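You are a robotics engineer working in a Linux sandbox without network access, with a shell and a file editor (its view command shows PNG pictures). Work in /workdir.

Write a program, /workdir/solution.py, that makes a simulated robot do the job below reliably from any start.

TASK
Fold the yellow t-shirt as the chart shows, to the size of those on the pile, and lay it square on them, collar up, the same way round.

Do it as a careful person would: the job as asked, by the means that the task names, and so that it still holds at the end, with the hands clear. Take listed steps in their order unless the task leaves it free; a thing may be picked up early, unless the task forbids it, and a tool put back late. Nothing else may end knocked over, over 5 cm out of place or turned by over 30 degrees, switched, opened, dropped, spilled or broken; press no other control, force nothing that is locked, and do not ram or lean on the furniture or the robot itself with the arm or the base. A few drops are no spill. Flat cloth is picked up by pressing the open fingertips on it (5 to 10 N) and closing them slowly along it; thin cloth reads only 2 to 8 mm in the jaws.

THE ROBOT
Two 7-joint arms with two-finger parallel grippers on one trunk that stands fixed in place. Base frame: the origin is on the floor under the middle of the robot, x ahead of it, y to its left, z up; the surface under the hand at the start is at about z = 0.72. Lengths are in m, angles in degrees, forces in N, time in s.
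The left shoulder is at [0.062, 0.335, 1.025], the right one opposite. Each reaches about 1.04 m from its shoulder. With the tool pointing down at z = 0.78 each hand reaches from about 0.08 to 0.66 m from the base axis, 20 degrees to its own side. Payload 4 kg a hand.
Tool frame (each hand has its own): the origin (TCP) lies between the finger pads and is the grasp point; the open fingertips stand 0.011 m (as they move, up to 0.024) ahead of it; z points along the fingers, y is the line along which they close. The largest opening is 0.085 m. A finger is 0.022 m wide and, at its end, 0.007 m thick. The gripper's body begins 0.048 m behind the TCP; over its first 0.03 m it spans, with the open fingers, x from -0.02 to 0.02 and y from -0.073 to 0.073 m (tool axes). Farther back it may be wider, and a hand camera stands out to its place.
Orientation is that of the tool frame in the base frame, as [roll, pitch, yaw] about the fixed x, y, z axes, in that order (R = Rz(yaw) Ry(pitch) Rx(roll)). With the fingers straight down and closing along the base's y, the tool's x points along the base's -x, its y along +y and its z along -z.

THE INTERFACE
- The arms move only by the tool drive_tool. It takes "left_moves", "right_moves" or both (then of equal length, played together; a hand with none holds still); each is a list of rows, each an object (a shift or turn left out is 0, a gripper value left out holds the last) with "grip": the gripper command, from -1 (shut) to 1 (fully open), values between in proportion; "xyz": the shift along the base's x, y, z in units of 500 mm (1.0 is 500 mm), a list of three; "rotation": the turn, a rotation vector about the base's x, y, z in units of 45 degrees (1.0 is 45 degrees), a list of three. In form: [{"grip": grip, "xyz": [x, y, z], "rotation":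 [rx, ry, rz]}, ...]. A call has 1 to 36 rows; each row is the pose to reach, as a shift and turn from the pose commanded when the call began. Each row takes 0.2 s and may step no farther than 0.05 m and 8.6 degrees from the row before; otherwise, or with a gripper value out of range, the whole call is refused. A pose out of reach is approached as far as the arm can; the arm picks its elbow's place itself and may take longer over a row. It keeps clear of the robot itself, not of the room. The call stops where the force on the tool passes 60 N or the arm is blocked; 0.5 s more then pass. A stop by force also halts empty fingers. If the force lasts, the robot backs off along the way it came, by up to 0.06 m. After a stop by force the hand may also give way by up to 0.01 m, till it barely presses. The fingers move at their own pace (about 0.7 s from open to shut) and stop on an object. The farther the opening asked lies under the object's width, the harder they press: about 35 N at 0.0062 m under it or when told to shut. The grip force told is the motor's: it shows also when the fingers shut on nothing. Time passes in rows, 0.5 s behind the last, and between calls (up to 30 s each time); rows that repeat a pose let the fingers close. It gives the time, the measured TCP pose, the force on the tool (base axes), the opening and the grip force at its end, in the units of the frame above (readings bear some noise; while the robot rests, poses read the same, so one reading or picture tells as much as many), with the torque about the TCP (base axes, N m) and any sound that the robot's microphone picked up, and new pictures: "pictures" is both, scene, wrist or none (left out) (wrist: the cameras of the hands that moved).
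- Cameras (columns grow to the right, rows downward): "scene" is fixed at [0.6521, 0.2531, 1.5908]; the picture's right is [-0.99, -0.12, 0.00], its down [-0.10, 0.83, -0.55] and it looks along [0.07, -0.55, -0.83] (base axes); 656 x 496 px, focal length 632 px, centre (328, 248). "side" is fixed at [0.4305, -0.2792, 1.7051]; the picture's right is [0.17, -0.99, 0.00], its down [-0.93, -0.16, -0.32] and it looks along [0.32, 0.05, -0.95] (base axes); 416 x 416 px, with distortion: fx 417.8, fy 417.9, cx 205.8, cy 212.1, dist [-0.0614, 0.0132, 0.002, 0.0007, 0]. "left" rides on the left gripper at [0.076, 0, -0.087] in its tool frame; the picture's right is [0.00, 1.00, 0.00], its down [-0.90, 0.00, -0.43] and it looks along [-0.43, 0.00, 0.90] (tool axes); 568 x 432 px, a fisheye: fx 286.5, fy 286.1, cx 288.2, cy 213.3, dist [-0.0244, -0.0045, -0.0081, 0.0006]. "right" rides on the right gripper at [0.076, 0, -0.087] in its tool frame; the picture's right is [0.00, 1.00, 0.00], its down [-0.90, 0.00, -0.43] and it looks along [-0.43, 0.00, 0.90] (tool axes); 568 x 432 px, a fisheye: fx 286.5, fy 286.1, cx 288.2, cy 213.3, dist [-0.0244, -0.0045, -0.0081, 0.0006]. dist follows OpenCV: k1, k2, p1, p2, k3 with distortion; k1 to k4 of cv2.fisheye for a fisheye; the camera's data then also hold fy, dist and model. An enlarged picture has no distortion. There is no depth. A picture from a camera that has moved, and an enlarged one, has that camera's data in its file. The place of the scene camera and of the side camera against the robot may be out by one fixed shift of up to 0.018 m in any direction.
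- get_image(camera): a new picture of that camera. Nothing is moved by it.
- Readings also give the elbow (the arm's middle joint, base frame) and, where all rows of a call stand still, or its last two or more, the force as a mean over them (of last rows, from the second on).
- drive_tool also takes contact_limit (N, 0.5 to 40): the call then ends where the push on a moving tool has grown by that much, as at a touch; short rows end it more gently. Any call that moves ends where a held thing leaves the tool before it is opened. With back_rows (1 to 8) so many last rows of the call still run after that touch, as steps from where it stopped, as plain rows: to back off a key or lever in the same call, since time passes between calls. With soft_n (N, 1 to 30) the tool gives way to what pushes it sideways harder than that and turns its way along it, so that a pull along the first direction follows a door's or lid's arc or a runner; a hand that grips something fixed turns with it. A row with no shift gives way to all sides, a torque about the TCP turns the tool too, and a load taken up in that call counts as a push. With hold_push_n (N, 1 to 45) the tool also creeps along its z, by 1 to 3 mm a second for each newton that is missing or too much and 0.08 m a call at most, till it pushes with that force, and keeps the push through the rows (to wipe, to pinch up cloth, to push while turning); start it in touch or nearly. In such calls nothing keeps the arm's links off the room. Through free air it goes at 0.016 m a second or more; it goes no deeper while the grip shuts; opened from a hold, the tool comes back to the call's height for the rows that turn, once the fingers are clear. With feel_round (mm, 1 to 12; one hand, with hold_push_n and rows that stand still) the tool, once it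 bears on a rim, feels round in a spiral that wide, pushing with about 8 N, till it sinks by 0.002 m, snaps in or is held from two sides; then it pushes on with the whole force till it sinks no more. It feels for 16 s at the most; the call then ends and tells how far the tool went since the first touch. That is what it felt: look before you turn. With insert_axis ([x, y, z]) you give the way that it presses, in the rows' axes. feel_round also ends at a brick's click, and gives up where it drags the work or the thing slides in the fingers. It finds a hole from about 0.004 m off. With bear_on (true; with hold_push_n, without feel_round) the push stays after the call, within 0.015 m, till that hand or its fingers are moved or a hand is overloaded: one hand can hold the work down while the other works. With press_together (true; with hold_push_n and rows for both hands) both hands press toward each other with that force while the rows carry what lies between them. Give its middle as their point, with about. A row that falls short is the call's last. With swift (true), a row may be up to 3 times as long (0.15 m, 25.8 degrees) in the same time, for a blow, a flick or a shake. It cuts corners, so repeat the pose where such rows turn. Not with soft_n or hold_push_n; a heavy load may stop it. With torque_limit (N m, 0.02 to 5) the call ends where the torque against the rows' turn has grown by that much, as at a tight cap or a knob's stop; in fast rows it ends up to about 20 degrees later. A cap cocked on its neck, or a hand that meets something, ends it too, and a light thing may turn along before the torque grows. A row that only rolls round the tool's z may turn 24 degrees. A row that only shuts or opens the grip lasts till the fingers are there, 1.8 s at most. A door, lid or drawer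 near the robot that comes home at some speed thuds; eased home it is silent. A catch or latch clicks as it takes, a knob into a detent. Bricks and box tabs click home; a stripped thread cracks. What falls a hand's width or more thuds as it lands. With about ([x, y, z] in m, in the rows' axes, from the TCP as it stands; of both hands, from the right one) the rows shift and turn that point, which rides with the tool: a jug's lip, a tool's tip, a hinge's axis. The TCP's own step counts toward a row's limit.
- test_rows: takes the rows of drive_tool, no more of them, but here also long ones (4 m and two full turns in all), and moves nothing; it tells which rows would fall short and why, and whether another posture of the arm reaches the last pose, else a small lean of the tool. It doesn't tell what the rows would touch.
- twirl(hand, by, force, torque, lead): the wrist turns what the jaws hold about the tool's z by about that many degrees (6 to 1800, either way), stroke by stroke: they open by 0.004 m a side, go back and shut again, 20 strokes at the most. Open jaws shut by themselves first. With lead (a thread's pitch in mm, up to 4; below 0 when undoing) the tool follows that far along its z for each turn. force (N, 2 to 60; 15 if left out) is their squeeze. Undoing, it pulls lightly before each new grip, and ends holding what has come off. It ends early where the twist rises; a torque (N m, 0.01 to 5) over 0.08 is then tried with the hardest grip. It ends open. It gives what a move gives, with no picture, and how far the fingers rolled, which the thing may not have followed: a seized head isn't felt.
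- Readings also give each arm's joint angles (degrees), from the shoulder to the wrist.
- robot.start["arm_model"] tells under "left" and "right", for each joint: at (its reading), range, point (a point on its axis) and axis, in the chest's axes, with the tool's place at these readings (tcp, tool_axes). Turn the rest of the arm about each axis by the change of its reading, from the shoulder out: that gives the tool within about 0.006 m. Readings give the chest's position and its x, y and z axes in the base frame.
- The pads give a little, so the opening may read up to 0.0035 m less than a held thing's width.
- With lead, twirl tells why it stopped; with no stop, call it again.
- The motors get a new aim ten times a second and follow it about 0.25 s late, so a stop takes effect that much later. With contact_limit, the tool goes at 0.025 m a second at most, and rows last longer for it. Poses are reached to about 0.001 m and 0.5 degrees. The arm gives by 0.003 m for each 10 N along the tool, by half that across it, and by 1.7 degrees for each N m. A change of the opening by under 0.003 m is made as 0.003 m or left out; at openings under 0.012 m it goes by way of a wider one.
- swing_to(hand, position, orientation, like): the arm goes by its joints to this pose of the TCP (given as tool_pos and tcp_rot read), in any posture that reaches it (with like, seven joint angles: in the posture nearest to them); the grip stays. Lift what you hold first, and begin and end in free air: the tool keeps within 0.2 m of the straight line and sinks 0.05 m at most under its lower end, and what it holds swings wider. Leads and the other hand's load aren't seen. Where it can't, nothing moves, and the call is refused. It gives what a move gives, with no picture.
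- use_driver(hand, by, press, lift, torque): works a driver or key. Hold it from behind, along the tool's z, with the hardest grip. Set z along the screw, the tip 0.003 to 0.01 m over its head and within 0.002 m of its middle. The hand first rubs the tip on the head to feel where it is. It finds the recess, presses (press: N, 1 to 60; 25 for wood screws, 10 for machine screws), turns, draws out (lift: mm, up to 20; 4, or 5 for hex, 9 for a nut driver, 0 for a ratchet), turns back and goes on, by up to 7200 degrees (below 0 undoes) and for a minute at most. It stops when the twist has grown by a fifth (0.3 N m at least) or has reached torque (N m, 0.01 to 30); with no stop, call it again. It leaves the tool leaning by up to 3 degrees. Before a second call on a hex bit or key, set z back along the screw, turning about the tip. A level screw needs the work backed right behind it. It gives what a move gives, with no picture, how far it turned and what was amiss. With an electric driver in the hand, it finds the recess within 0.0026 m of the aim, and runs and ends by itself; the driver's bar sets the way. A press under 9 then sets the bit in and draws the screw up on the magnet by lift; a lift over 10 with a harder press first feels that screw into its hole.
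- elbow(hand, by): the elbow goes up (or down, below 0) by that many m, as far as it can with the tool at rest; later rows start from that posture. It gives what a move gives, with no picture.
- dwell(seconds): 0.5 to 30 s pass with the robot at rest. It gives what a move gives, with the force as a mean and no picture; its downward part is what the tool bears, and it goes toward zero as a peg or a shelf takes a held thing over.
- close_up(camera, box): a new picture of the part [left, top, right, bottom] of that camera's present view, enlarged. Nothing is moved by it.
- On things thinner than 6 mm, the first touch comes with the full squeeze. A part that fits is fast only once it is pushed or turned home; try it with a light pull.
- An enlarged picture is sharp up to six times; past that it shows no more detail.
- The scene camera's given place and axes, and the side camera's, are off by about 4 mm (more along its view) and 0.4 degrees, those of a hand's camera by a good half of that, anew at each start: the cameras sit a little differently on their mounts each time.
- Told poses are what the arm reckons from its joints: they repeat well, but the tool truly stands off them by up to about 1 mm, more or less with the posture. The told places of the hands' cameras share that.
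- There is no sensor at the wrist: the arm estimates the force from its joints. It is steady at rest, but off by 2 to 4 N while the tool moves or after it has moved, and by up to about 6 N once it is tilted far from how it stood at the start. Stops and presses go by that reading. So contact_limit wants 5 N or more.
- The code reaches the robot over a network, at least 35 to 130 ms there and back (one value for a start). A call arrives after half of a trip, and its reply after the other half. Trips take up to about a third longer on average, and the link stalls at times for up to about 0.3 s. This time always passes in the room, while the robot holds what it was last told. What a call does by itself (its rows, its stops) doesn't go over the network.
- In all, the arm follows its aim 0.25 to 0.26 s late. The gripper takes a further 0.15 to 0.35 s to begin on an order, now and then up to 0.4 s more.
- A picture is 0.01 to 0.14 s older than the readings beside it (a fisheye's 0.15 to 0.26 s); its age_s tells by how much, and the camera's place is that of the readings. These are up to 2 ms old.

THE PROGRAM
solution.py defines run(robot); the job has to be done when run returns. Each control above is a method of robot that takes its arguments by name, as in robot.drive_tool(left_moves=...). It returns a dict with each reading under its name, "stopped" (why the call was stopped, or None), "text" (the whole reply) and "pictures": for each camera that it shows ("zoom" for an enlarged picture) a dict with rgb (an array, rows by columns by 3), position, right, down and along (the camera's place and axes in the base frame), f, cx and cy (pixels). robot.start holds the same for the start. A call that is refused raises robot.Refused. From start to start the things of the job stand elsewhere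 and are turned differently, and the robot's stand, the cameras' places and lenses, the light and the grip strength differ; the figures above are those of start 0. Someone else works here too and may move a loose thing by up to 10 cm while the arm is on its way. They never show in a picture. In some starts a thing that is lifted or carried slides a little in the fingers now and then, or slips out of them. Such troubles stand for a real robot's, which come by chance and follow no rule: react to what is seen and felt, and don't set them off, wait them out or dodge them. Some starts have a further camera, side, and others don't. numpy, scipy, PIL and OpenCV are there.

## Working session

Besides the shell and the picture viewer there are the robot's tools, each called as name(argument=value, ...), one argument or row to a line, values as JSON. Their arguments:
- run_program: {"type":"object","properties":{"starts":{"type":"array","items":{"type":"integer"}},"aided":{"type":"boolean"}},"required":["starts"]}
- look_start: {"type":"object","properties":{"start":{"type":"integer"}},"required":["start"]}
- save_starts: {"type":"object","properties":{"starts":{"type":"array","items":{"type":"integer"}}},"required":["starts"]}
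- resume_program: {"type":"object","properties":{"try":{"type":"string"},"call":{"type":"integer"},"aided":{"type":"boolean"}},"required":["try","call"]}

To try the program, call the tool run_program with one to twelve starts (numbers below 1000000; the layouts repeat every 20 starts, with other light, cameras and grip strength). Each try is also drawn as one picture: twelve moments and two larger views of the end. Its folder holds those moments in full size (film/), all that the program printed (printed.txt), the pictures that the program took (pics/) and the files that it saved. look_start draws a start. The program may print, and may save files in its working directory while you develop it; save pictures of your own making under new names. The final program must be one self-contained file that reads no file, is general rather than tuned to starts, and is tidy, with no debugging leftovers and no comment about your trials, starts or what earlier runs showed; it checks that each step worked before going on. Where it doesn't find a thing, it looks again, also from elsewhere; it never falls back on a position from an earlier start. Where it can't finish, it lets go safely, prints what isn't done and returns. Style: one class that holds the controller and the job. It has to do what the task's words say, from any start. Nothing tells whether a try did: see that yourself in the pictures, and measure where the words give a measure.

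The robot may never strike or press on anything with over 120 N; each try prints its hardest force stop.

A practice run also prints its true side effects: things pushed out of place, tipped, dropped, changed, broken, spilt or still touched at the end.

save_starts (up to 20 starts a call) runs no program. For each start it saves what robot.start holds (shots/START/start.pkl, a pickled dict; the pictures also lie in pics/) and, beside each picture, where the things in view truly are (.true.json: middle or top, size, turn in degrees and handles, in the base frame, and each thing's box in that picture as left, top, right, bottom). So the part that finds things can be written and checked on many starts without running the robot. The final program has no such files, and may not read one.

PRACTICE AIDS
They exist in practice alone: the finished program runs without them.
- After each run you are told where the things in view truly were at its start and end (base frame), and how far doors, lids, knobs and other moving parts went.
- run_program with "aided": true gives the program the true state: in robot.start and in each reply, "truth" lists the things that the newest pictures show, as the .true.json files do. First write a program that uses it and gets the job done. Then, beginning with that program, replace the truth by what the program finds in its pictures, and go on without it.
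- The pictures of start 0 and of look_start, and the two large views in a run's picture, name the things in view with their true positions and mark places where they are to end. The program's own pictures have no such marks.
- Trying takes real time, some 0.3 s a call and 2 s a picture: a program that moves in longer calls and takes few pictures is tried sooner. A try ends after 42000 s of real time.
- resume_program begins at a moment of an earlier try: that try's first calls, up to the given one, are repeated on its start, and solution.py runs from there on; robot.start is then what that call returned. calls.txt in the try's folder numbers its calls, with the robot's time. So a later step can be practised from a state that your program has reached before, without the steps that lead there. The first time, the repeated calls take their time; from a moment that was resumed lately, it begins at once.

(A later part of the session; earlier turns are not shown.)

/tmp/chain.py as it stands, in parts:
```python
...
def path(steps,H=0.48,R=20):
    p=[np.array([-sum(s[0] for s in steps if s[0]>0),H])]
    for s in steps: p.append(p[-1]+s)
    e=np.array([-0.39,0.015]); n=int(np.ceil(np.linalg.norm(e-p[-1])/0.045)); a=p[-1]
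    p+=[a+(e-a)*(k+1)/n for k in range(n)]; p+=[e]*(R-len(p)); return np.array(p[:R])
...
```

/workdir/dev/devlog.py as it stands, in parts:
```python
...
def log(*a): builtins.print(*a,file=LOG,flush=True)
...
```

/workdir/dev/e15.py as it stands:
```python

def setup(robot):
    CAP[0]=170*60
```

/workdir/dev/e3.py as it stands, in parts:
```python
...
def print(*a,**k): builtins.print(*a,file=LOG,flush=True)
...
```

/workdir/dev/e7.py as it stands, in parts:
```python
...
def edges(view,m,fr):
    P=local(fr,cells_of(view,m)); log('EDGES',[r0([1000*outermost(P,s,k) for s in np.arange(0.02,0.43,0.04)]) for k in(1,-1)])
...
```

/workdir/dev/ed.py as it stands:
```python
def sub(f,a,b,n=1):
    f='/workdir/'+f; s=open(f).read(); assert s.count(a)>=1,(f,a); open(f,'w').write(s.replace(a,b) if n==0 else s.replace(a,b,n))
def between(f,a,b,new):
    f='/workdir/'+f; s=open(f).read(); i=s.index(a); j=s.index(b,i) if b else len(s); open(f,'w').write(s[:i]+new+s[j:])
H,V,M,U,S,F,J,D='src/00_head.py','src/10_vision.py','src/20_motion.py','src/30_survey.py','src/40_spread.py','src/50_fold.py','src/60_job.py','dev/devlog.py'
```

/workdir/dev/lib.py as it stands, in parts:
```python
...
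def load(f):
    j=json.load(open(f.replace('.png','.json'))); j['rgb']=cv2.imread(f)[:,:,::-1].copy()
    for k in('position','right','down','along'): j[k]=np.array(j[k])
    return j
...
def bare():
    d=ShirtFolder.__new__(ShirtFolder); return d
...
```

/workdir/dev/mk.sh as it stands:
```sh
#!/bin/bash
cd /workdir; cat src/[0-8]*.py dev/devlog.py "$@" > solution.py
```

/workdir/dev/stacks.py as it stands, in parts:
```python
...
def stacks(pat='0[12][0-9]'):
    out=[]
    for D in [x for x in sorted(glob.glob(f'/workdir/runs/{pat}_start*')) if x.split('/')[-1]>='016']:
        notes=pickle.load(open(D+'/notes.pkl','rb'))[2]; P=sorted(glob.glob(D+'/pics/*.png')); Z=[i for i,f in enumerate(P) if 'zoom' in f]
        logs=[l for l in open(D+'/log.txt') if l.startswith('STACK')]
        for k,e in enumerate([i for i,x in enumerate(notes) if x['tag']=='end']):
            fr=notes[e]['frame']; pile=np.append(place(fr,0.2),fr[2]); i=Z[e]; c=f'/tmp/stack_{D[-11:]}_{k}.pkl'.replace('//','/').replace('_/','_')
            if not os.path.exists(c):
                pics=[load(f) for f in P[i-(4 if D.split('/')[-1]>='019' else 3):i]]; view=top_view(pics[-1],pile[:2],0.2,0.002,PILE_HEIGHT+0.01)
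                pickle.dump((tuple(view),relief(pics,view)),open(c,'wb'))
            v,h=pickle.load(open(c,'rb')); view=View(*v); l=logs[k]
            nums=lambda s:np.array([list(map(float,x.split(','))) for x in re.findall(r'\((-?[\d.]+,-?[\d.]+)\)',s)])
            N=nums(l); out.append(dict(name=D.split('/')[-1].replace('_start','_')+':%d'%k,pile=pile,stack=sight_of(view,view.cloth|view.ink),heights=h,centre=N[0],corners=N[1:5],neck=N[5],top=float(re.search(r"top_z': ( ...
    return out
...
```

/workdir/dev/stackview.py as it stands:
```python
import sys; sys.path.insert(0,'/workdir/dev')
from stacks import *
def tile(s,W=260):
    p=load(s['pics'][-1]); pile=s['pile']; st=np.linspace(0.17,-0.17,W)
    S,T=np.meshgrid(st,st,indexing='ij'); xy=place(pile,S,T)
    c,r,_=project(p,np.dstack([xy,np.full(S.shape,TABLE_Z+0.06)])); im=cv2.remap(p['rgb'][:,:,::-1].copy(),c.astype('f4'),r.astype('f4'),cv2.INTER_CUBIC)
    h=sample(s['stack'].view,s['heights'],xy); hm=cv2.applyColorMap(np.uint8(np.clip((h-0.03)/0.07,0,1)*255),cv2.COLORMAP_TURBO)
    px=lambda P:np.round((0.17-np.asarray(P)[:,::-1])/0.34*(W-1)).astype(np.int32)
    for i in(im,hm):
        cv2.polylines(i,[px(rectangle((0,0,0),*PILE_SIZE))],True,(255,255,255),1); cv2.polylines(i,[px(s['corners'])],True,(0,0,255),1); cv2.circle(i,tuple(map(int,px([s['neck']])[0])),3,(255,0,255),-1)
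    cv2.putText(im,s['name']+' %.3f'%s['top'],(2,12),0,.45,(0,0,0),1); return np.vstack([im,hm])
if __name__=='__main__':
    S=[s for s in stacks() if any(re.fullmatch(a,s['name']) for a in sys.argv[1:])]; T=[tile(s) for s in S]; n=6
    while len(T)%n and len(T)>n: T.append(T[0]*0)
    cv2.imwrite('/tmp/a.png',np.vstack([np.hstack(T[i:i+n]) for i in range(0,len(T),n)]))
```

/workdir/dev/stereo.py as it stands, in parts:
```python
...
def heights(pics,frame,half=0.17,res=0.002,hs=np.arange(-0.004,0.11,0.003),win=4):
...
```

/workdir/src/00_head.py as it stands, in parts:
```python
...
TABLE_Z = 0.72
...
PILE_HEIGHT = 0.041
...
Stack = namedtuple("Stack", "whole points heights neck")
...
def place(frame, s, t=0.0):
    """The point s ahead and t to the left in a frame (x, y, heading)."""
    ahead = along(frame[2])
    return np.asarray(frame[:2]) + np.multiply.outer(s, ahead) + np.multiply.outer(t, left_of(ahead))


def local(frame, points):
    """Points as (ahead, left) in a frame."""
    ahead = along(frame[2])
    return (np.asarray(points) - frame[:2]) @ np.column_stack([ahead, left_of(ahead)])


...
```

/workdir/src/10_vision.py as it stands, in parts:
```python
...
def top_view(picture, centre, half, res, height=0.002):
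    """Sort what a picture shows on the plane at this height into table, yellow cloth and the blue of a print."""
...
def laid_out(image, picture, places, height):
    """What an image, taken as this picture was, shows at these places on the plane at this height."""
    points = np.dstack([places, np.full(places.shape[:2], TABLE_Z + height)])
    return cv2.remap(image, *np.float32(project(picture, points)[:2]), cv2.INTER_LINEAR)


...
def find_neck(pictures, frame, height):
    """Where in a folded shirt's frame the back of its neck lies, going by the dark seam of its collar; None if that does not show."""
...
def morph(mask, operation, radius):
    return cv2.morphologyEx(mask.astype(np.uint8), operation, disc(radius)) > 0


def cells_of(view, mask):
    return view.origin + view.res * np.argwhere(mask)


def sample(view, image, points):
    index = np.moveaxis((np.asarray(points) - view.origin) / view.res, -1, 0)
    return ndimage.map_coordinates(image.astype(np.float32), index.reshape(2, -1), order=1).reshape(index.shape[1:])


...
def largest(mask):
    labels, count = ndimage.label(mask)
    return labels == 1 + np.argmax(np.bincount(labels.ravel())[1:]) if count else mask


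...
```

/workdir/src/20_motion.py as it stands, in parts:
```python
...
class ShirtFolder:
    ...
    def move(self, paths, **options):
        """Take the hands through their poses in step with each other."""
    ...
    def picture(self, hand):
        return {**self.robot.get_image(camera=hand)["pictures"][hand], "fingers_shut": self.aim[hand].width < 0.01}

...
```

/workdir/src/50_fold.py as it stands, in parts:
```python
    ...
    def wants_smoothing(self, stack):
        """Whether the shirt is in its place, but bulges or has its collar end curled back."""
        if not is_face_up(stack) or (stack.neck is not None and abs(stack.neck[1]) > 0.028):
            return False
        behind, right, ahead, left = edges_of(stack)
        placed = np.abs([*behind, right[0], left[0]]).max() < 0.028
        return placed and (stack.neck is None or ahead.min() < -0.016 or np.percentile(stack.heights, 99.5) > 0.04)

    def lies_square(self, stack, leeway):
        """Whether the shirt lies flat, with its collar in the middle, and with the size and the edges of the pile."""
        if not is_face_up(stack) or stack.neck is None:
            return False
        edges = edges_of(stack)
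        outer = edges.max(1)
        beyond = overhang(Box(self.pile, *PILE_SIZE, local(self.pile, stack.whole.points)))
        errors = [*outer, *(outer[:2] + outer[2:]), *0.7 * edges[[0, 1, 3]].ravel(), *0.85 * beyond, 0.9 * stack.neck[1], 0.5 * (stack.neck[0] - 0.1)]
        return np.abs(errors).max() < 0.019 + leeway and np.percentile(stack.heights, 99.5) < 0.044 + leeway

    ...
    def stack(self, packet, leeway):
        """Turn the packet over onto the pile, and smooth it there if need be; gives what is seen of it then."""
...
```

```bash
cd /workdir; grep -c smooth /tmp/x_start{8,10,12,15,19,17,3,14}/log.txt; grep -E "smooth|lay_across" /tmp/x_start3/log.txt | head -20 | cut -c1-120; grep -l Traceback /tmp/x_start*/log.txt; python3 - <<'E'
import sys; sys.path.insert(0,'/workdir/dev')
from stacks import *
for s in stacks():
    view=s['stack'].view; heights=s['heights']-PILE_HEIGHT
    shirt=largest(morph(s['stack'].mask&(heights>0.013),cv2.MORPH_OPEN,3))
    k=Stack(s['stack'],local(s['pile'],cells_of(view,shirt)),heights[shirt],find_neck([load(x) for x in s['pics']],s['pile'],PILE_HEIGHT+np.median(heights[shirt])-0.004))
    d=bare(); d.pile=s['pile']; a,b=d.wants_smoothing(k),[int(d.lies_square(k,l)) for l in(0,.0015,.003,.0045)]
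    if a or any(b): print(s['name'],'smooth' if a else '-',b,end='; ')
E
```

```text
/tmp/x_start8/log.txt:10
/tmp/x_start10/log.txt:10
/tmp/x_start12/log.txt:10
/tmp/x_start15/log.txt:10
/tmp/x_start19/log.txt:10
/tmp/x_start17/log.txt:10
/tmp/x_start3/log.txt:10
/tmp/x_start14/log.txt:10
 smooth 1r 0s t=189 L(.470,-.524,.789) F(0,0,0) w85.0 J(82,82,36,39,19,13,-64) R(.533,-.578,.797) F(0,0,0) w85.0 J(-29,4
 smooth 1r 0s t=190 L(.470,-.524,.767) F(0,0,0) w85.0 J(82,85,38,38,18,13,-66)
 smooth 1r 0s t=191 L(.470,-.524,.757) F(0,0,0) w85.0 J(82,86,38,37,18,13,-66) R(.533,-.578,.787) F(0,0,0) w85.0 J(-29,4
 smooth 6r 0s t=193 R(.614,-.646,.778) F(0,0,0) w85.0 J(-31,55,-4,69,6,51,-14)
 smooth 1r 0s t=193 L(.470,-.524,.802) F(0,0,0) w85.0 J(82,81,35,40,19,14,-63) R(.614,-.646,.823) F(0,0,0) w85.0 J(-31,5
 smooth 1r 0s t=205 L(.470,-.525,.789) F(0,0,0) w85.0 J(81,82,32,39,27,14,-69) R(.533,-.578,.797) F(0,0,0) w85.0 J(-31,4
 smooth 1r 0s t=206 L(.470,-.525,.767) F(0,0,0) w85.0 J(81,84,34,37,27,13,-71)
 smooth 1r 0s t=206 L(.470,-.525,.757) F(0,0,0) w85.0 J(81,85,35,37,27,13,-72) R(.533,-.578,.787) F(0,0,0) w85.0 J(-30,4
 smooth 6r 0s t=208 R(.614,-.646,.778) F(0,0,0) w85.0 J(-32,55,-6,69,8,51,-16)
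 smooth 1r 0s t=209 L(.470,-.525,.802) F(0,0,0) w85.0 J(81,80,31,39,28,14,-68) R(.614,-.646,.823) F(0,0,0) w85.0 J(-32,5
 lay_across 3r 0s t=216 R(.534,-.669,.722) F(0,0,0) w50.0 J(-39,51,-6,91,8,28,-6)
 lay_across 7r 0s t=218 R(.534,-.669,.722) F(0,0,0) w6.0 J(-39,50,-6,91,8,28,-6)
 lay_across 36r 0s t=226 R(.813,-.380,.863) F(0,0,0) w6.0 J(-10,57,-16,49,17,58,-8) L(.600,.337,1.040) F(0,0,0) w85.0 J(
 lay_across 9r 0s t=229 R(.836,-.486,.808) F(0,0,0) w50.0 J(-16,66,-16,38,16,58,-4) L(.600,.337,1.040) F(0,0,0) w85.0 J(
016_22:0 - [1, 1, 1, 1]; 016_24:0 smooth [0, 0, 0, 0]; 016_25:0 smooth [0, 0, 0, 0]; 016_32:0 smooth [0, 0, 0, 1]; 017_39:0 - [1, 1, 1, 1]; 017_39:1 - [1, 1, 1, 1]; 017_50:0 - [1, 1, 1, 1]; 017_53:0 smooth [0, 0, 0, 0]; 017_55:0 smooth [0, 0, 0, 0]; 017_60:0 smooth [0, 0, 0, 0]; 018_61:0 - [1, 1, 1, 1]; 018_61:1 - [1, 1, 1, 1]; 018_64:0 smooth [1, 1, 1, 1]; 018_73:0 - [1, 1, 1, 1]; 018_73:1 - [0, 1, 1, 1]; 018_76:0 smooth [0, 0, 0, 0]; 018_76:1 smooth [0, 0, 0, 1]; 018_80:0 smooth [1, 1, 1, 1]; 019_167:0 smooth [1, 1, 1, 1]; 019_62:0 smooth [0, 0, 0, 0]; 019_62:1 smooth [1, 1, 1, 1]; 019_62:2 smooth [1, 1, 1, 1]; 019_65:0 smooth [0, 0, 0, 0]; 019_65:1 - [1, 1, 1, 1]; 019_65:2 - [1, 1, 1, 1]; 019_71:0 smooth [1, 1, 1, 1]; 019_71:1 - [1, 1, 1, 1]; 019_71:2 - [1, 1, 1, 1]; 019_74:0 smooth [1, 1, 1, 1]; 019_78:0 smooth [0, 0, 0, 0]; 019_89:0 smooth [0, 0, 0, 0]; 019_89:1 smooth [1, 1, 1, 1]; 019_89:2 smooth [1, 1, 1, 1]; 
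```

```bash
cd /workdir; PYTHONPATH=dev python3 - <<'E'
from ed import *
sub(F,"*0.7 * edges[[0, 1, 3]].ravel(), *0.85 * beyond, 0.9 * stack.neck[1], 0.5 * (stack.neck[0] - 0.1)]","*(edges.min(1) * (0.7, 0.7, 0.55, 0.7)), *0.85 * beyond, *(stack.neck - (0.1, 0)) * (0.5, 0.9)]")
E
dev/mk.sh dev/e15.py; python3 dev/dry.py 8
```

```text
8 t 152 emin -0.46 gap -0.004 at 84 [] 0 [] [' (.540,.095,4.000) (.085,.123,.138,.041,.060) SHIRT ']
```

run_program(
  starts=[68,70,72,75,79,97,103,94],
  aided=true,
)

```text
start 68: the program ran to its end; ended at 229 s after 107 calls; force stops 0; side effects: none; picture: runs/020_start68/film.png
truly, at the start (base frame, m): yellow t-shirt middle [0.623, -0.043, 0.746], its own corners (two of the hem, then the upper outer ends) [[0.638, -0.055, 0.721], [0.621, 0.01, 0.721], [0.61, 0.051, 0.725], [0.666, -0.132, 0.721]], the middle of its top edge [0.653, 0.067, 0.721], 24% lying open; folded yellow t-shirt middle [0.698, -0.276, 0.751], turned -110.0 degrees; folded yellow t-shirt middle [0.704, -0.285, 0.73], turned -112.0 degrees
truly, at the end (base frame, m): yellow t-shirt middle [0.678, -0.269, 0.775], its own corners (two of the hem, then the upper outer ends) [[0.795, -0.24, 0.777], [0.723, -0.32, 0.776], [0.675, -0.308, 0.776], [0.73, -0.224, 0.774]], the middle of its top edge [0.775, -0.292, 0.782], 26% lying open; folded yellow t-shirt middle [0.698, -0.277, 0.751], turned -110.0 degrees; folded yellow t-shirt middle [0.704, -0.285, 0.73], turned -112.0 degrees

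start 70: the program ran to its end; ended at 283 s after 120 calls; force stops 0; side effects: none; picture: runs/020_start70/film.png
truly, at the start (base frame, m): yellow t-shirt middle [0.685, -0.051, 0.746], its own corners (two of the hem, then the upper outer ends) [[0.702, -0.061, 0.721], [0.678, 0.002, 0.721], [0.663, 0.041, 0.725], [0.738, -0.135, 0.721]], the middle of its top edge [0.705, 0.062, 0.721], 24% lying open; folded yellow t-shirt middle [0.672, -0.328, 0.751], turned -102.0 degrees; folded yellow t-shirt middle [0.68, -0.341, 0.73], turned -105.0 degrees
truly, at the end (base frame, m): yellow t-shirt middle [0.659, -0.328, 0.774], its own corners (two of the hem, then the upper outer ends) [[0.763, -0.327, 0.782], [0.742, -0.38, 0.779], [0.662, -0.361, 0.778], [0.664, -0.283, 0.776]], the middle of its top edge [0.749, -0.356, 0.776], 25% lying open; folded yellow t-shirt middle [0.673, -0.328, 0.751], turned -102.0 degrees; folded yellow t-shirt middle [0.68, -0.341, 0.73], turned -105.0 degrees

start 72: the program ran to its end; ended at 196 s after 84 calls; force stops 0; side effects: none; picture: runs/020_start72/film.png
truly, at the start (base frame, m): yellow t-shirt middle [0.721, 0.219, 0.746], its own corners (two of the hem, then the upper outer ends) [[0.738, 0.212, 0.721], [0.708, 0.271, 0.721], [0.689, 0.309, 0.725], [0.782, 0.142, 0.721]], the middle of its top edge [0.729, 0.334, 0.721], 24% lying open; folded yellow t-shirt middle [0.724, -0.128, 0.751], turned -97.0 degrees; folded yellow t-shirt middle [0.733, -0.144, 0.73], turned -100.0 degrees
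truly, at the end (base frame, m): yellow t-shirt middle [0.712, -0.124, 0.774], its own corners (two of the hem, then the upper outer ends) [[0.83, -0.104, 0.773], [0.804, -0.184, 0.774], [0.726, -0.112, 0.767], [0.707, -0.094, 0.772]], the middle of its top edge [0.799, -0.139, 0.767], 28% lying open; folded yellow t-shirt middle [0.724, -0.128, 0.751], turned -97.0 degrees; folded yellow t-shirt middle [0.733, -0.144, 0.73], turned -100.0 degrees

start 75: the program ran to its end; ended at 587 s after 271 calls; force stops 0; side effects: none; picture: runs/020_start75/film.png
truly, at the start (base frame, m): yellow t-shirt middle [0.653, 0.385, 0.746], its own corners (two of the hem, then the upper outer ends) [[0.667, 0.373, 0.721], [0.654, 0.439, 0.721], [0.645, 0.48, 0.725], [0.691, 0.294, 0.721]], the middle of its top edge [0.69, 0.494, 0.721], 24% lying open
truly, at the end (base frame, m): yellow t-shirt middle [0.714, 0.063, 0.775], its own corners (two of the hem, then the upper outer ends) [[0.81, 0.098, 0.765], [0.806, -0.028, 0.773], [0.691, 0.046, 0.767], [0.764, 0.083, 0.778]], the middle of its top edge [0.815, 0.021, 0.763], 26% lying open; folded yellow t-shirt middle [0.733, 0.058, 0.751], turned -106.0 degrees; folded yellow t-shirt middle [0.74, 0.048, 0.73], turned -109.0 degrees

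start 79: the program ran to its end; ended at 662 s after 275 calls; force stops 0; side effects: none; picture: runs/020_start79/film.png
truly, at the start (base frame, m): yellow t-shirt middle [0.653, 0.205, 0.746], its own corners (two of the hem, then the upper outer ends) [[0.668, 0.194, 0.721], [0.65, 0.258, 0.721], [0.638, 0.298, 0.725], [0.698, 0.117, 0.721]], the middle of its top edge [0.682, 0.316, 0.721], 24% lying open; folded yellow t-shirt middle [0.621, -0.153, 0.751], turned -87.0 degrees; folded yellow t-shirt middle [0.634, -0.158, 0.73], turned -89.0 degrees
truly, at the end (base frame, m): yellow t-shirt middle [0.591, 0.212, 0.735], its own corners (two of the hem, then the upper outer ends) [[0.522, 0.478, 0.729], [0.725, 0.268, 0.722], [0.601, 0.058, 0.721], [0.696, 0.188, 0.724]], the middle of its top edge [0.594, 0.054, 0.732], 35% lying open; folded yellow t-shirt middle [0.621, -0.153, 0.751], turned -87.0 degrees; folded yellow t-shirt middle [0.634, -0.158, 0.73], turned -89.0 degrees

start 97: the program ran to its end; ended at 257 s after 120 calls; force stops 0; side effects: none; picture: runs/020_start97/film.png
truly, at the start (base frame, m): yellow t-shirt middle [0.638, -0.212, 0.746], its own corners (two of the hem, then the upper outer ends) [[0.645, -0.229, 0.721], [0.663, -0.165, 0.721], [0.674, -0.124, 0.725], [0.63, -0.31, 0.721]], the middle of its top edge [0.72, -0.132, 0.721], 24% lying open; folded yellow t-shirt middle [0.499, -0.426, 0.751], turned -144.0 degrees; folded yellow t-shirt middle [0.494, -0.442, 0.73], turned -147.0 degrees; folding chart middle [0.708, -0.741, 0.853], turned -115.0 degrees
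truly, at the end (base frame, m): yellow t-shirt middle [0.49, -0.426, 0.774], its own corners (two of the hem, then the upper outer ends) [[0.588, -0.453, 0.771], [0.486, -0.516, 0.771], [0.501, -0.484, 0.766], [0.54, -0.453, 0.766]], the middle of its top edge [0.575, -0.509, 0.763], 29% lying open; folded yellow t-shirt middle [0.499, -0.426, 0.751], turned -144.0 degrees; folded yellow t-shirt middle [0.494, -0.442, 0.73], turned -147.0 degrees

start 103: the program ran to its end; ended at 335 s after 135 calls; force stops 0; side effects: none; picture: runs/020_start103/film.png
truly, at the start (base frame, m): yellow t-shirt middle [0.713, -0.34, 0.746], its own corners (two of the hem, then the upper outer ends) [[0.724, -0.355, 0.721], [0.727, -0.288, 0.721], [0.729, -0.246, 0.725], [0.728, -0.437, 0.721]], the middle of its top edge [0.776, -0.243, 0.721], 24% lying open; folded yellow t-shirt middle [0.521, -0.565, 0.751], turned -130.0 degrees; folded yellow t-shirt middle [0.527, -0.577, 0.73], turned -133.0 degrees; folding chart middle [0.685, -0.867, 0.853], turned -154.0 degrees
truly, at the end (base frame, m): yellow t-shirt middle [0.528, -0.559, 0.774], its own corners (two of the hem, then the upper outer ends) [[0.622, -0.602, 0.77], [0.556, -0.66, 0.767], [0.549, -0.554, 0.767], [0.63, -0.514, 0.77]], the middle of its top edge [0.605, -0.635, 0.77], 29% lying open; folded yellow t-shirt middle [0.521, -0.565, 0.751], turned -131.0 degrees; folded yellow t-shirt middle [0.527, -0.577, 0.73], turned -133.0 degrees

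start 94: the program ran to its end; ended at 253 s after 109 calls; force stops 0; side effects: none; picture: runs/020_start94/film.png
truly, at the start (base frame, m): yellow t-shirt middle [0.652, 0.41, 0.746], its own corners (two of the hem, then the upper outer ends) [[0.67, 0.406, 0.721], [0.628, 0.458, 0.721], [0.6, 0.49, 0.725], [0.728, 0.348, 0.721]], the middle of its top edge [0.633, 0.524, 0.721], 24% lying open; folded yellow t-shirt middle [0.703, 0.064, 0.751], turned -121.0 degrees; folded yellow t-shirt middle [0.706, 0.057, 0.73], turned -124.0 degrees
truly, at the end (base frame, m): yellow t-shirt middle [0.689, 0.072, 0.775], its own corners (two of the hem, then the upper outer ends) [[0.798, 0.056, 0.771], [0.732, 0.021, 0.77], [0.7, 0.01, 0.771], [0.717, 0.099, 0.77]], the middle of its top edge [0.777, 0.006, 0.772], 28% lying open; folded yellow t-shirt middle [0.703, 0.064, 0.751], turned -121.0 degrees; folded yellow t-shirt middle [0.706, 0.057, 0.73], turned -124.0 degrees
```

```bash
cd /workdir; for n in 68 70 72 75 79 97 103 94; do echo == $n; cat runs/020_start$n/printed.txt | head -3; grep -E "^(HOLD|FIT|STRIP|PACKET|OVER|SETB|END|TIMEUP|Trace|  !!|COLLAR)" runs/020_start$n/log.txt | cut -c1-190; done
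```

```text
== 68
HOLD H lay 0 misses 0 match 0.27 area 0.034
HOLD T lay 1 misses 0 match 0.33 area 0.092
HOLD F lay 2 misses 0 match 0.61 area 0.096
FIT True (-.009,.000) 4 err 0.0068 hem 0.016
  !! ['(.581,.105,1.140)', '(.600,-.340,1.040)'] None | left hand out of reach, approached as far as the arm can: row 1 (row 1: the arm would meet the other arm; short by 0.018 m and 0.0 deg
  !! ['(.581,.105,1.140)'] None | left hand out of reach, approached as far as the arm can: row 2 (row 2: the arm would meet the other arm; short by 0.027 m and 2.0 degrees) left joints allo
STRIP (.758,.145,14.066) (.420,.180) over (7,5,11,5)
COLLAR (.006,-.005)
PACKET (.692,.128,14.066) (.222,.179) over (2,2,11,3)
PACKET (.647,.038,179.000) (.222,.180) over (1,3,12,2)
OVER (5,-0,-13,1) True 8968 H (29,39,39) edges (4,3,-1,-8,-15,-17,-5,0) neck (82,11) smooth True square [True, True, True] 52 min
OVER (6,0,-11,2) True 9241 H (25,35,35) edges (5,4,-1,-8,-10,-12,-3,2) neck (85,13) smooth False square [True, True, True] 58 min
END 58 min
== 70
HOLD H lay 0 misses 0 match 0.28 area 0.035
HOLD T lay 1 misses 0 match 0.33 area 0.100
HOLD F lay 2 misses 0 match 0.60 area 0.097
FIT False (-.011,-.006) 1 err 0.0083 hem 0.024
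HOLD T lay 3 misses 0 match 0.89 area 0.134
FIT False (.017,-.011) 2 err 0.0101 hem 0.045
HOLD F lay 4 misses 0 match 0.86 area 0.131
FIT True (-.007,-.004) -1 err 0.0077 hem 0.022
STRIP (.751,.188,-.039) (.415,.165) over (2,3,12,3)
COLLAR (.016,-.010)
PACKET (.688,.181,-.039) (.208,.167) over (-0,3,12,5)
PACKET (.654,.079,180.000) (.212,.167) over (2,3,14,5)
OVER (0,3,-10,-7) True 8429 H (33,41,43) edges (-8,1,2,-5,-15,-9,-16,-10) neck (89,-5) smooth True square [True, True, True] 66 min
OVER (1,3,2,-6) True 8911 H (31,35,37) edges (-6,1,3,-5,6,-8,-15,-11) neck (91,-6) smooth False square [True, True, True] 75 min
END 75 min
== 72
HOLD H lay 0 misses 0 match 0.27 area 0.034
HOLD T lay 1 misses 0 match 0.27 area 0.091
HOLD F lay 2 misses 0 match 0.60 area 0.092
FIT True (-.002,-.000) 3 err 0.0060 hem 0.011
STRIP (.782,.245,1.181) (.422,.193) over (3,2,10,1)
COLLAR (.008,-.019)
PACKET (.718,.229,-1.319) (.212,.194) over (3,2,10,2)
PACKET (.707,.195,177.000) (.214,.196) over (3,2,11,2)
OVER (-3,5,-3,10) True 9716 H (29,35,37) edges (-8,-6,5,3,-14,1,4,1) neck (81,2) smooth False square [True, True, True] 52 min
END 52 min
== 75
HOLD H lay 0 misses 0 match 0.27 area 0.034
HOLD T lay 1 misses 0 match 0.26 area 0.090
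HOLD F lay 2 misses 0 match 0.58 area 0.098
FIT False (-.013,-.004) 1 err 0.0068 hem 0.025
HOLD T lay 3 misses 0 match 0.83 area 0.133
FIT False (.048,.002) -3 err 0.0096 hem 0.054
HOLD F lay 4 misses 0 match 0.72 area 0.126
FIT True (.003,-.010) 4 err 0.0059 hem 0.011
STRIP (.710,.397,3.419) (.412,.187) over (8,4,9,8)
COLLAR (.011,-.025)
PACKET (.646,.376,-1.081) (.229,.187) over (3,4,9,7)
  !! ['(.651,.370,.779)'] stopped in row 2 (left hand): the held thing left the tool; the commanded pose is now the measured one | left joints allow a turn about the tool's z of: [340.0, -80
PACKET (.649,.373,172.000) (.230,.188) over (7,2,10,5)
OVER (-2,-10,-17,0) True 6810 H (31,43,43) edges (-10,-11,-11,-71,-73,-23,-1,-5) neck (98,18) smooth True square [False, False, False] 65 min
OVER (-3,-11,-1,5) True 7668 H (25,41,41) edges (-11,-10,-12,-43,-9,-7,-2,0) neck (99,18) smooth True square [False, False, False] 74 min
OVER (-2,-9,-3,2) True 7192 H (25,39,39) edges (-9,-4,-13,-45,-60,-9,-0,1) neck (99,18) smooth True square [False, False, False] 79 min
OVER (-6,-8,-15,-6) True 0 84 min
HOLD N lay 0 misses 0 match 0.36 area 0.043
HOLD N lay 1 misses 0 match 0.68 area 0.087
HOLD T lay 2 misses 0 match 0.61 area 0.122
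HOLD F lay 3 misses 0 match 0.79 area 0.106
FIT True (.005,.040) -6 err 0.0081 hem 0.012
  !! ['(.824,.186,.753)', '(.514,.290,.758)'] None | left hand out of reach, approached as far as the arm can: row 12 (row 12: the arm would meet the other arm; short by 0.022 m and 2.0 degr
  !! ['(.824,.186,.753)'] None | left hand out of reach, approached as far as the arm can: row 2 (row 2: the arm would meet the other arm; short by 0.024 m and 2.0 degrees) left joints allow
  !! ['(.514,.290,.758)'] None | right hand out of reach, approached as far as the arm can: row 2 (row 2: the arm would meet the other arm; short by 0.027 m and 0.0 degrees) right joints all
SETBACK an arm fell short
  !! ['(.824,.185,.804)', '(.514,.289,.842)'] None | right hand out of reach, approached as far as the arm can: row 5 (row 5: the arm would meet the other arm; short by 0.031 m and 0.0 degre
STRIP (.716,.407,-10.720) (.416,.176) over (5,11,15,8)
COLLAR (.009,-.010)
PACKET (.655,.410,-8.720) (.220,.174) over (3,6,9,5)
  !! ['(.652,.370,.776)'] stopped in row 2 (left hand): the held thing left the tool; the commanded pose is now the measured one | left joints allow a turn about the tool's z of: [350.0, -70
PACKET (.649,.373,166.000) (.222,.170) over (4,4,10,4)
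OVER (5,-3,-3,0) True 8268 H (23,35,37) edges (-4,-0,-7,-12,-1,-10,-20,-6) neck (98,-9) smooth False square [True, True, True] 140 min
END 140 min
== 79
HOLD H lay 0 misses 0 match 0.27 area 0.034
HOLD T lay 1 misses 0 match 0.31 area 0.090
HOLD F lay 2 misses 0 match 0.62 area 0.090
FIT True (.002,-.010) 4 err 0.0058 hem 0.014
STRIP (.730,.256,4.097) (.417,.196) over (5,10,13,4)
COLLAR (-.001,-.005)
PACKET (.656,.248,4.097) (.229,.198) over (2,9,11,2)
  !! ['(.652,.145,.777)'] stopped in row 2 (left hand): the held thing left the tool; the commanded pose is now the measured one | left joints allow a turn about the tool's z of: [350.0, -60
PACKET (.651,.145,176.500) (.230,.201) over (2,8,12,2)
OVER (-2,6,-6,15) True 7987 H (19,45,47) edges (-8,-5,4,-10,-7,-41,1,7) neck (93,13) smooth True square [False, False, True] 53 min
OVER (-4,5,-4,14) True 3324 H (19,25,25) edges (-114,-7,-107,-147,-104,-32,0,11) neck (104,11) smooth False square [False, False, False] 60 min
OVER (-11,-8,-15,-8) True 0 66 min
HOLD N lay 0 misses 0 match 0.27 area 0.046
HOLD N lay 1 misses 0 match 0.60 area 0.103
HOLD T lay 2 misses 0 match 0.73 area 0.135
HOLD F lay 3 misses 0 match 0.73 area 0.108
FIT False (.011,.007) -3 err 0.0084 hem 0.005
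HOLD T lay 4 misses 0 match 1.05 area 0.140
FIT False (.033,-.001) -0 err 0.0061 hem 0.041
HOLD F lay 5 misses 0 match 0.86 area 0.134
FIT True (.003,.009) -4 err 0.0065 hem 0.011
STRIP (.730,.243,-1.862) (.418,.177) over (3,3,10,3)
COLLAR (-.004,.007)
PACKET (.653,.255,.638) (.232,.178) over (2,4,12,2)
  !! ['(.652,.145,.776)'] stopped in row 2 (left hand): the held thing left the tool; the commanded pose is now the measured one | left joints allow a turn about the tool's z of: [350.0, -60
PACKET (.648,.143,173.500) (.228,.174) over (4,3,10,2)
OVER (8,-2,-15,-4) True 7457 H (21,31,33) edges (-3,-1,-12,-27,-11,-11,-14,-17) neck (88,14) smooth False square [False, False, False] 134 min
OVER (-10,-8,-15,-8) True 0 146 min
HOLD N lay 0 misses 0 match 0.18 area 0.043
HOLD N lay 1 misses 0 match 0.43 area 0.077
HOLD N lay 2 misses 0 match 0.41 area 0.061
TIMEUP
== 97
HOLD H lay 0 misses 0 match 0.28 area 0.034
HOLD T lay 1 misses 0 match 0.31 area 0.094
HOLD F lay 2 misses 0 match 0.56 area 0.094
FIT True (.002,-.005) -1 err 0.0067 hem 0.012
STRIP (.851,-.204,15.077) (.418,.190) over (3,10,9,5)
COLLAR (-.002,-.009)
PACKET (.777,-.233,15.577) (.234,.198) over (2,5,10,5)
PACKET (.725,-.194,190.500) (.237,.199) over (2,5,11,4)
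OVER (-1,12,2,8) True 9241 H (23,41,45) edges (-2,-7,9,-1,2,-2,-13,4) neck (114,1) smooth True square [True, True, True] 55 min
OVER (-6,10,5,10) True 8390 H (23,43,45) edges (-22,-6,-2,2,-6,9,-15,-3) neck (113,14) smooth True square [True, True, True] 60 min
END 60 min
== 103
HOLD H lay 0 misses 0 match 0.28 area 0.034
HOLD T lay 1 misses 0 match 0.28 area 0.074
HOLD F lay 2 misses 0 match 0.59 area 0.097
FIT False (-.020,-.021) -0 err 0.0075 hem 0.033
HOLD T lay 3 misses 0 match 0.59 area 0.123
FIT False (.037,-.023) -6 err 0.0053 hem 0.046
HOLD F lay 4 misses 0 match 0.75 area 0.126
FIT True (-.014,.018) -10 err 0.0034 hem 0.019
STRIP (.847,-.310,2.873) (.411,.205) over (3,8,10,3)
COLLAR (.000,.000)
PACKET (.770,-.323,2.873) (.225,.207) over (3,9,8,3)
  !! ['(.737,-.320,.775)'] stopped in row 2 (right hand): the held thing left the tool; the commanded pose is now the measured one | right joints allow a turn about the tool's z of: [60.0, -
PACKET (.741,-.321,189.500) (.227,.208) over (1,11,9,3)
OVER (-9,6,4,19) True 8281 H (27,49,49) edges (-13,-16,-3,-2,-22,-32,12,12) neck None smooth True square [False, False, False] 71 min
OVER (-9,6,7,19) True 8804 H (21,35,37) edges (-12,-22,-6,1,1,14,11,13) neck (97,-1) smooth False square [True, True, True] 78 min
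END 78 min
== 94
HOLD H lay 0 misses 0 match 0.26 area 0.034
HOLD T lay 1 misses 0 match 0.29 area 0.086
HOLD F lay 2 misses 0 match 0.52 area 0.090
FIT False (-.022,.003) 3 err 0.0073 hem 0.027
HOLD T lay 3 misses 0 match 0.82 area 0.134
FIT False (.020,-.021) 6 err 0.0136 hem 0.057
HOLD F lay 4 misses 0 match 0.81 area 0.130
FIT True (.002,.003) 1 err 0.0056 hem 0.014
STRIP (.716,.410,-1.359) (.412,.193) over (4,2,11,4)
COLLAR (.005,-.013)
PACKET (.643,.405,-5.359) (.227,.190) over (3,4,9,4)
  !! ['(.652,.386,.779)'] stopped in row 2 (left hand): the held thing left the tool; the commanded pose is now the measured one | left joints allow a turn about the tool's z of: [350.0, -70
PACKET (.653,.389,169.500) (.228,.190) over (6,3,10,3)
OVER (4,5,-10,4) True 9372 H (25,35,41) edges (-13,-1,4,-5,-11,-9,4,3) neck (92,-5) smooth False square [True, True, True] 62 min
END 63 min
```

```bash
cd /workdir; cat > dev/detail.py <<'E'
import glob,os,re,sys,shutil
for D in glob.glob(f'/workdir/runs/{sys.argv[1]}_start*'):
    if os.path.exists(D+'/detail'): continue
    os.makedirs(D+'/detail'); Z=sorted(glob.glob(D+'/pics/*zoom*.png'))
    for l in open(D+'/log.txt'):
        if l.startswith('DETAIL'):
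            f=Z[int(l.split()[1])-1]
            for g in glob.glob(f[:-4]+'.*'): shutil.move(g,D+'/detail/')
E
python3 dev/detail.py 020; ls runs/020_start68/detail runs/020_start68/pics | tail -32; PYTHONPATH=dev python3 - <<'E'
from ed import *
sub('dev/stacks.py',"if l.startswith('STACK')]","if l.startswith('STACK end')]")
sub('dev/stacks.py',"zoom=P[i],","zoom=P[i],details=sorted(glob.glob(D+'/detail/*.png'))[4*k:4*k+4],")
E
python3 dev/stackview.py '020_.*'
```

```text
073_right.json
073_right.png
078_left.json
078_left.png
079_zoom.json
079_zoom.png
087_left.json
087_left.png
088_zoom.json
088_zoom.png
090_right.json
090_right.png
099_right.json
099_right.png
102_right.json
102_right.png
105_right.json
105_right.png
109_right.json
109_right.png
111_zoom.json
111_zoom.png
120_right.json
120_right.png
123_right.json
123_right.png
126_right.json
126_right.png
130_right.json
130_right.png
132_zoom.json
132_zoom.png
```

View /tmp/a.png

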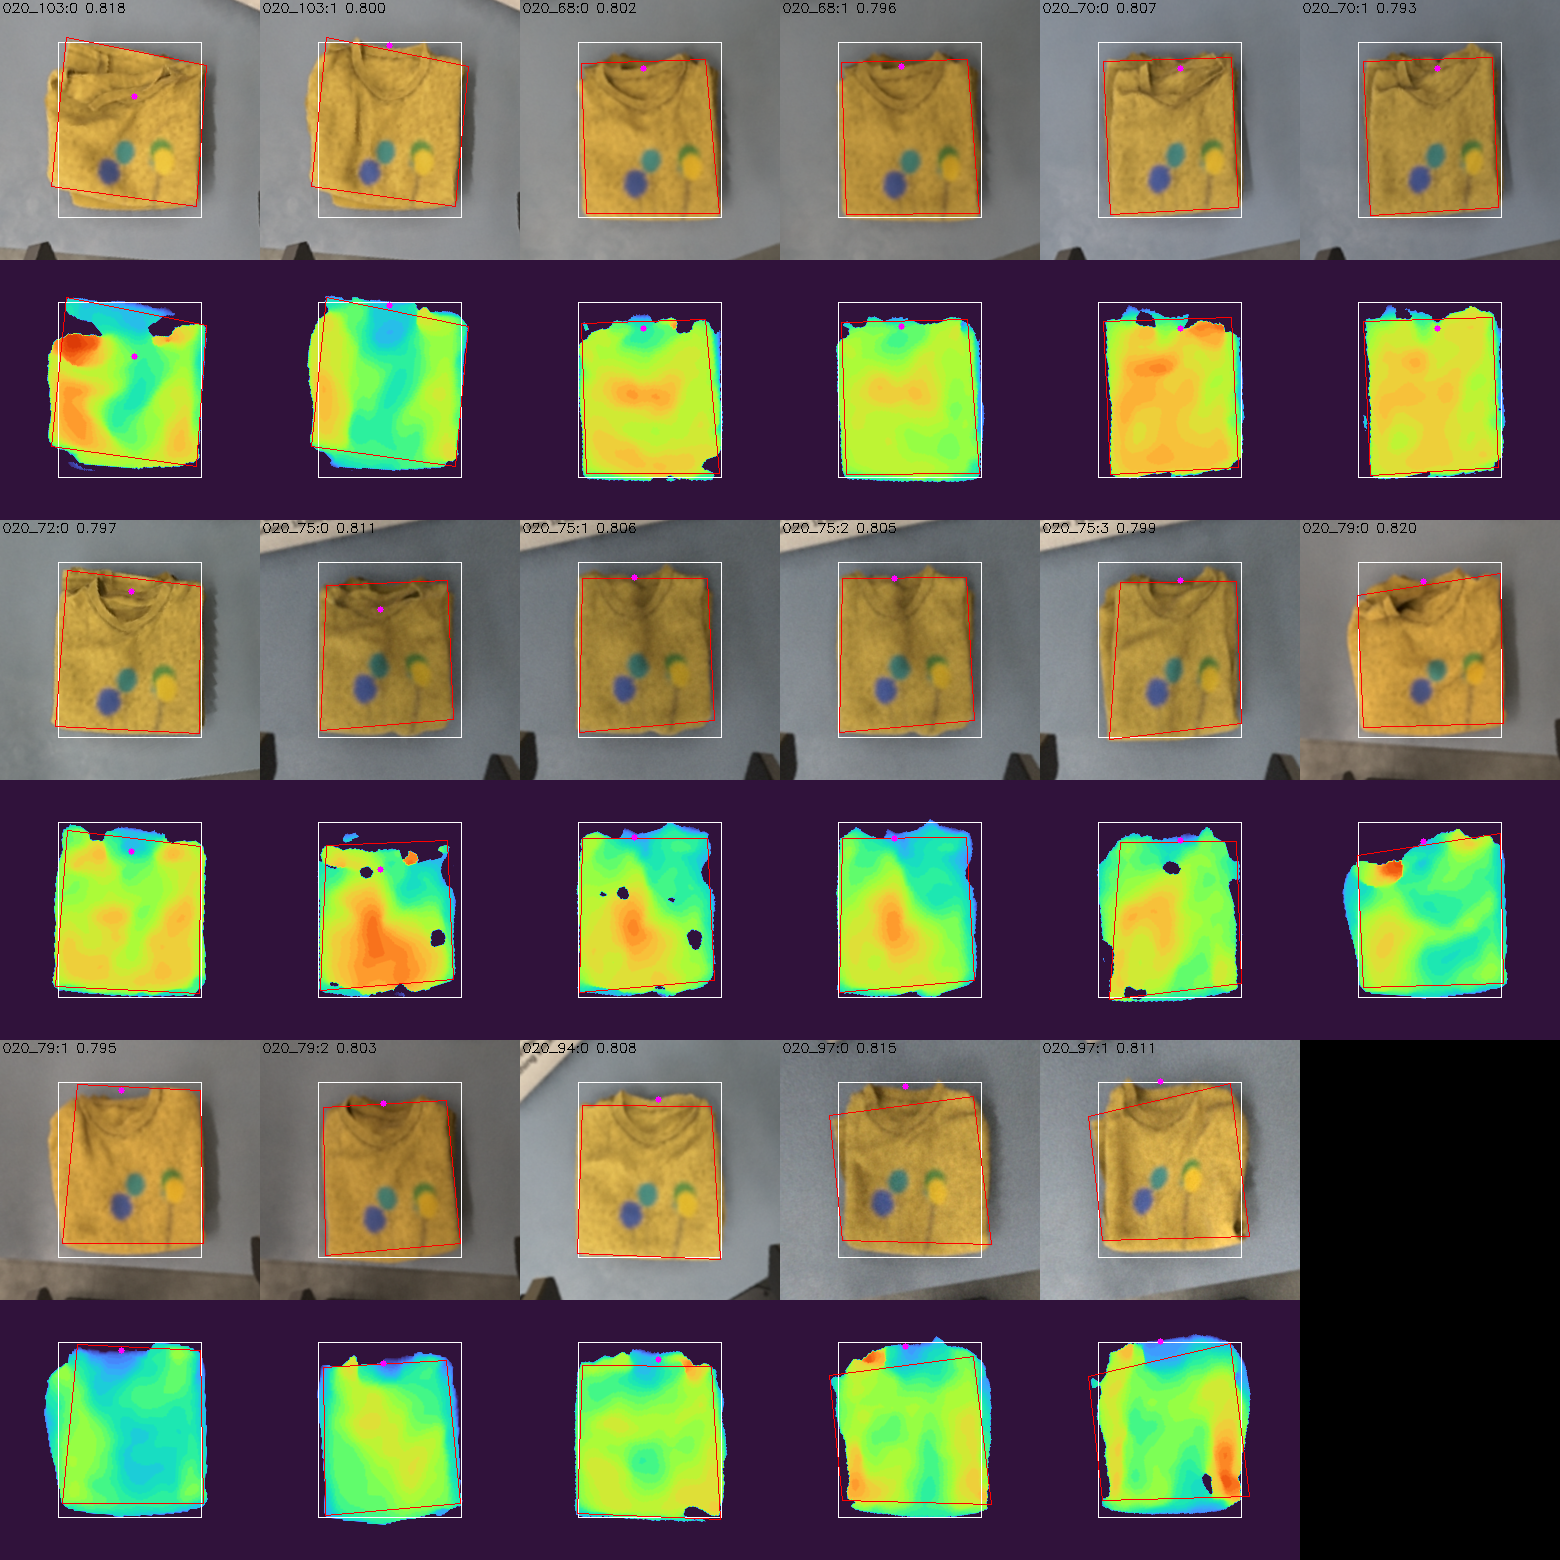

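```bash
cd /workdir; cat > /tmp/zr.py <<'E'
import sys; sys.path.insert(0,'/workdir/dev')
from stacks import *
def relief2(pictures,details,view,pre=0.8,hp=5,norm=2,win=3,thr=0.3):
    def blurred(image, sigma): return cv2.GaussianBlur(image, (0, 0), sigma)
    def on_cloth(picture, flat, height):
        camera = picture["position"]
        behind = camera[:2] + (places - camera[:2]) / (1 - height / (camera[2] - TABLE_Z))
        return sample(flat, flat.cloth | ~flat.seen, behind) > 0.5
    places = cells_of(view, np.ones_like(view.seen)).reshape(*view.seen.shape, 2)
    flats = [top_view(picture, places.mean((0, 1)), 0.3, 0.002, 0) for picture in pictures]
    flats = [flat._replace(cloth=morph(ndimage.binary_fill_holes(flat.cloth | flat.ink), cv2.MORPH_DILATE, 1)) for flat in flats]
    sh=[np.log(blurred(p['rgb'].astype('f4').sum(2),pre)+10) for p in details]
    grains = [s - blurred(s, hp) for s in sh]
    heights = np.arange(0.02, 0.12, 0.002); A=[]
    for height in heights:
        seen = [laid_out(g, p, places, height) for p, g in zip(details, grains)]
        seen = [g / np.sqrt(blurred(g ** 2, norm) + 1e-5) for g in seen]
        inside = np.all([on_cloth(p, f, height) for p, f in zip(pictures, flats)], 0)
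        A.append(inside * blurred(np.mean([a * b for a, b in itertools.combinations(seen, 2)], 0), win))
    return np.where(np.max(A, 0) > thr, heights[np.argmax(A, 0)], 0.0),np.max(A,0)
if __name__=='__main__':
  T=[]
  for s in stacks('020'):
    pics=[load(f) for f in s['pics']]; det=[load(f) for f in s['details']]; view=top_view(pics[-1],s['pile'][:2],0.16,0.0013,PILE_HEIGHT+.01); out=[]; col=[]
    st=np.linspace(0.14,-0.14,170); xy=place(s['pile'],*np.meshgrid(st,st,indexing='ij'))
    col.append(laid_out(det[-1]['rgb'][:,:,::-1].copy(),det[-1],xy,0.066))
    for kw in(dict(pre=1.5,hp=8,norm=3,win=4),dict(pre=1.0,hp=5,norm=2,win=2.5,thr=.45)):
        h,A=relief2(pics,det,view,**kw); m=largest(morph(h>0.05,cv2.MORPH_OPEN,3)); hh=h[m]-PILE_HEIGHT
        out.append('%s A%.2f'%(np.round(1000*np.percentile(hh,[50,99.5,99.9,100])),np.median(A[m])))
        col.append(cv2.applyColorMap(np.uint8(np.clip((sample(view,h,xy)-0.03)/0.07,0,1)*255),cv2.COLORMAP_TURBO))
    print('%-10s top %.0f'%(s['name'],1000*(s['top']-.761)),*out,det[0]['rgb'].shape,round(det[0]['f']),flush=True); T.append(np.vstack(col))
  T.append(T[0]*0); cv2.imwrite('/tmp/a.png',np.vstack([np.hstack(T[:9]),np.hstack(T[9:18])]))
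E
time python3 /tmp/zr.py
```

```text
020_103:0  top 57 [27. 49. 51. 51.] A0.71 [27. 49. 53. 53.] A0.71 (568, 568, 3) 456
020_103:1  top 39 [21. 37. 37. 39.] A0.75 [23. 37. 39. 67.] A0.74 (568, 568, 3) 457
020_68:0   top 41 [27. 37. 37. 51.] A0.72 [27. 37. 45. 53.] A0.71 (568, 568, 3) 406
020_68:1   top 35 [25. 35. 35. 35.] A0.73 [25. 35. 37. 49.] A0.72 (568, 568, 3) 409
020_70:0   top 46 [33. 41. 49. 51.] A0.72 [33. 41. 51. 51.] A0.74 (568, 568, 3) 466
020_70:1   top 32 [31. 37. 37. 37.] A0.73 [31. 37. 37. 53.] A0.74 (568, 568, 3) 460
020_72:0   top 36 [29. 37. 39. 39.] A0.74 [29. 39. 43. 49.] A0.73 (568, 568, 3) 412
020_75:0   top 50 [31. 45. 67. 69.] A0.43 [41. 53. 56. 57.] A0.60 (568, 568, 3) 534
020_75:1   top 45 [25. 41. 41. 53.] A0.50 [35. 50. 53. 55.] A0.56 (568, 568, 3) 539
020_75:2   top 44 [23. 39. 41. 41.] A0.58 [29. 41. 43. 43.] A0.60 (568, 568, 3) 532
020_75:3   top 38 [23. 37. 47. 49.] A0.61 [25. 37. 39. 59.] A0.60 (568, 568, 3) 533
020_79:0   top 59 [19. 45. 47. 47.] A0.75 [19. 45. 47. 55.] A0.74 (568, 568, 3) 454
020_79:1   top 34 [17. 27. 27. 29.] A0.77 [17. 27. 33. 39.] A0.76 (568, 568, 3) 456
020_79:2   top 42 [21. 33. 33. 33.] A0.74 [21. 33. 35. 47.] A0.73 (568, 568, 3) 456
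020_94:0   top 47 [25. 37. 45. 45.] A0.72 [25. 37. 45. 47.] A0.70 (568, 568, 3) 493
020_97:0   top 54 [23. 43. 47. 49.] A0.72 [25. 47. 53. 75.] A0.68 (568, 568, 3) 386
020_97:1   top 50 [23. 45. 47. 47.] A0.71 [23. 45. 45. 53.] A0.68 (568, 568, 3) 383
real	0m26.187s
user	0m26.032s
sys	0m0.296s
```

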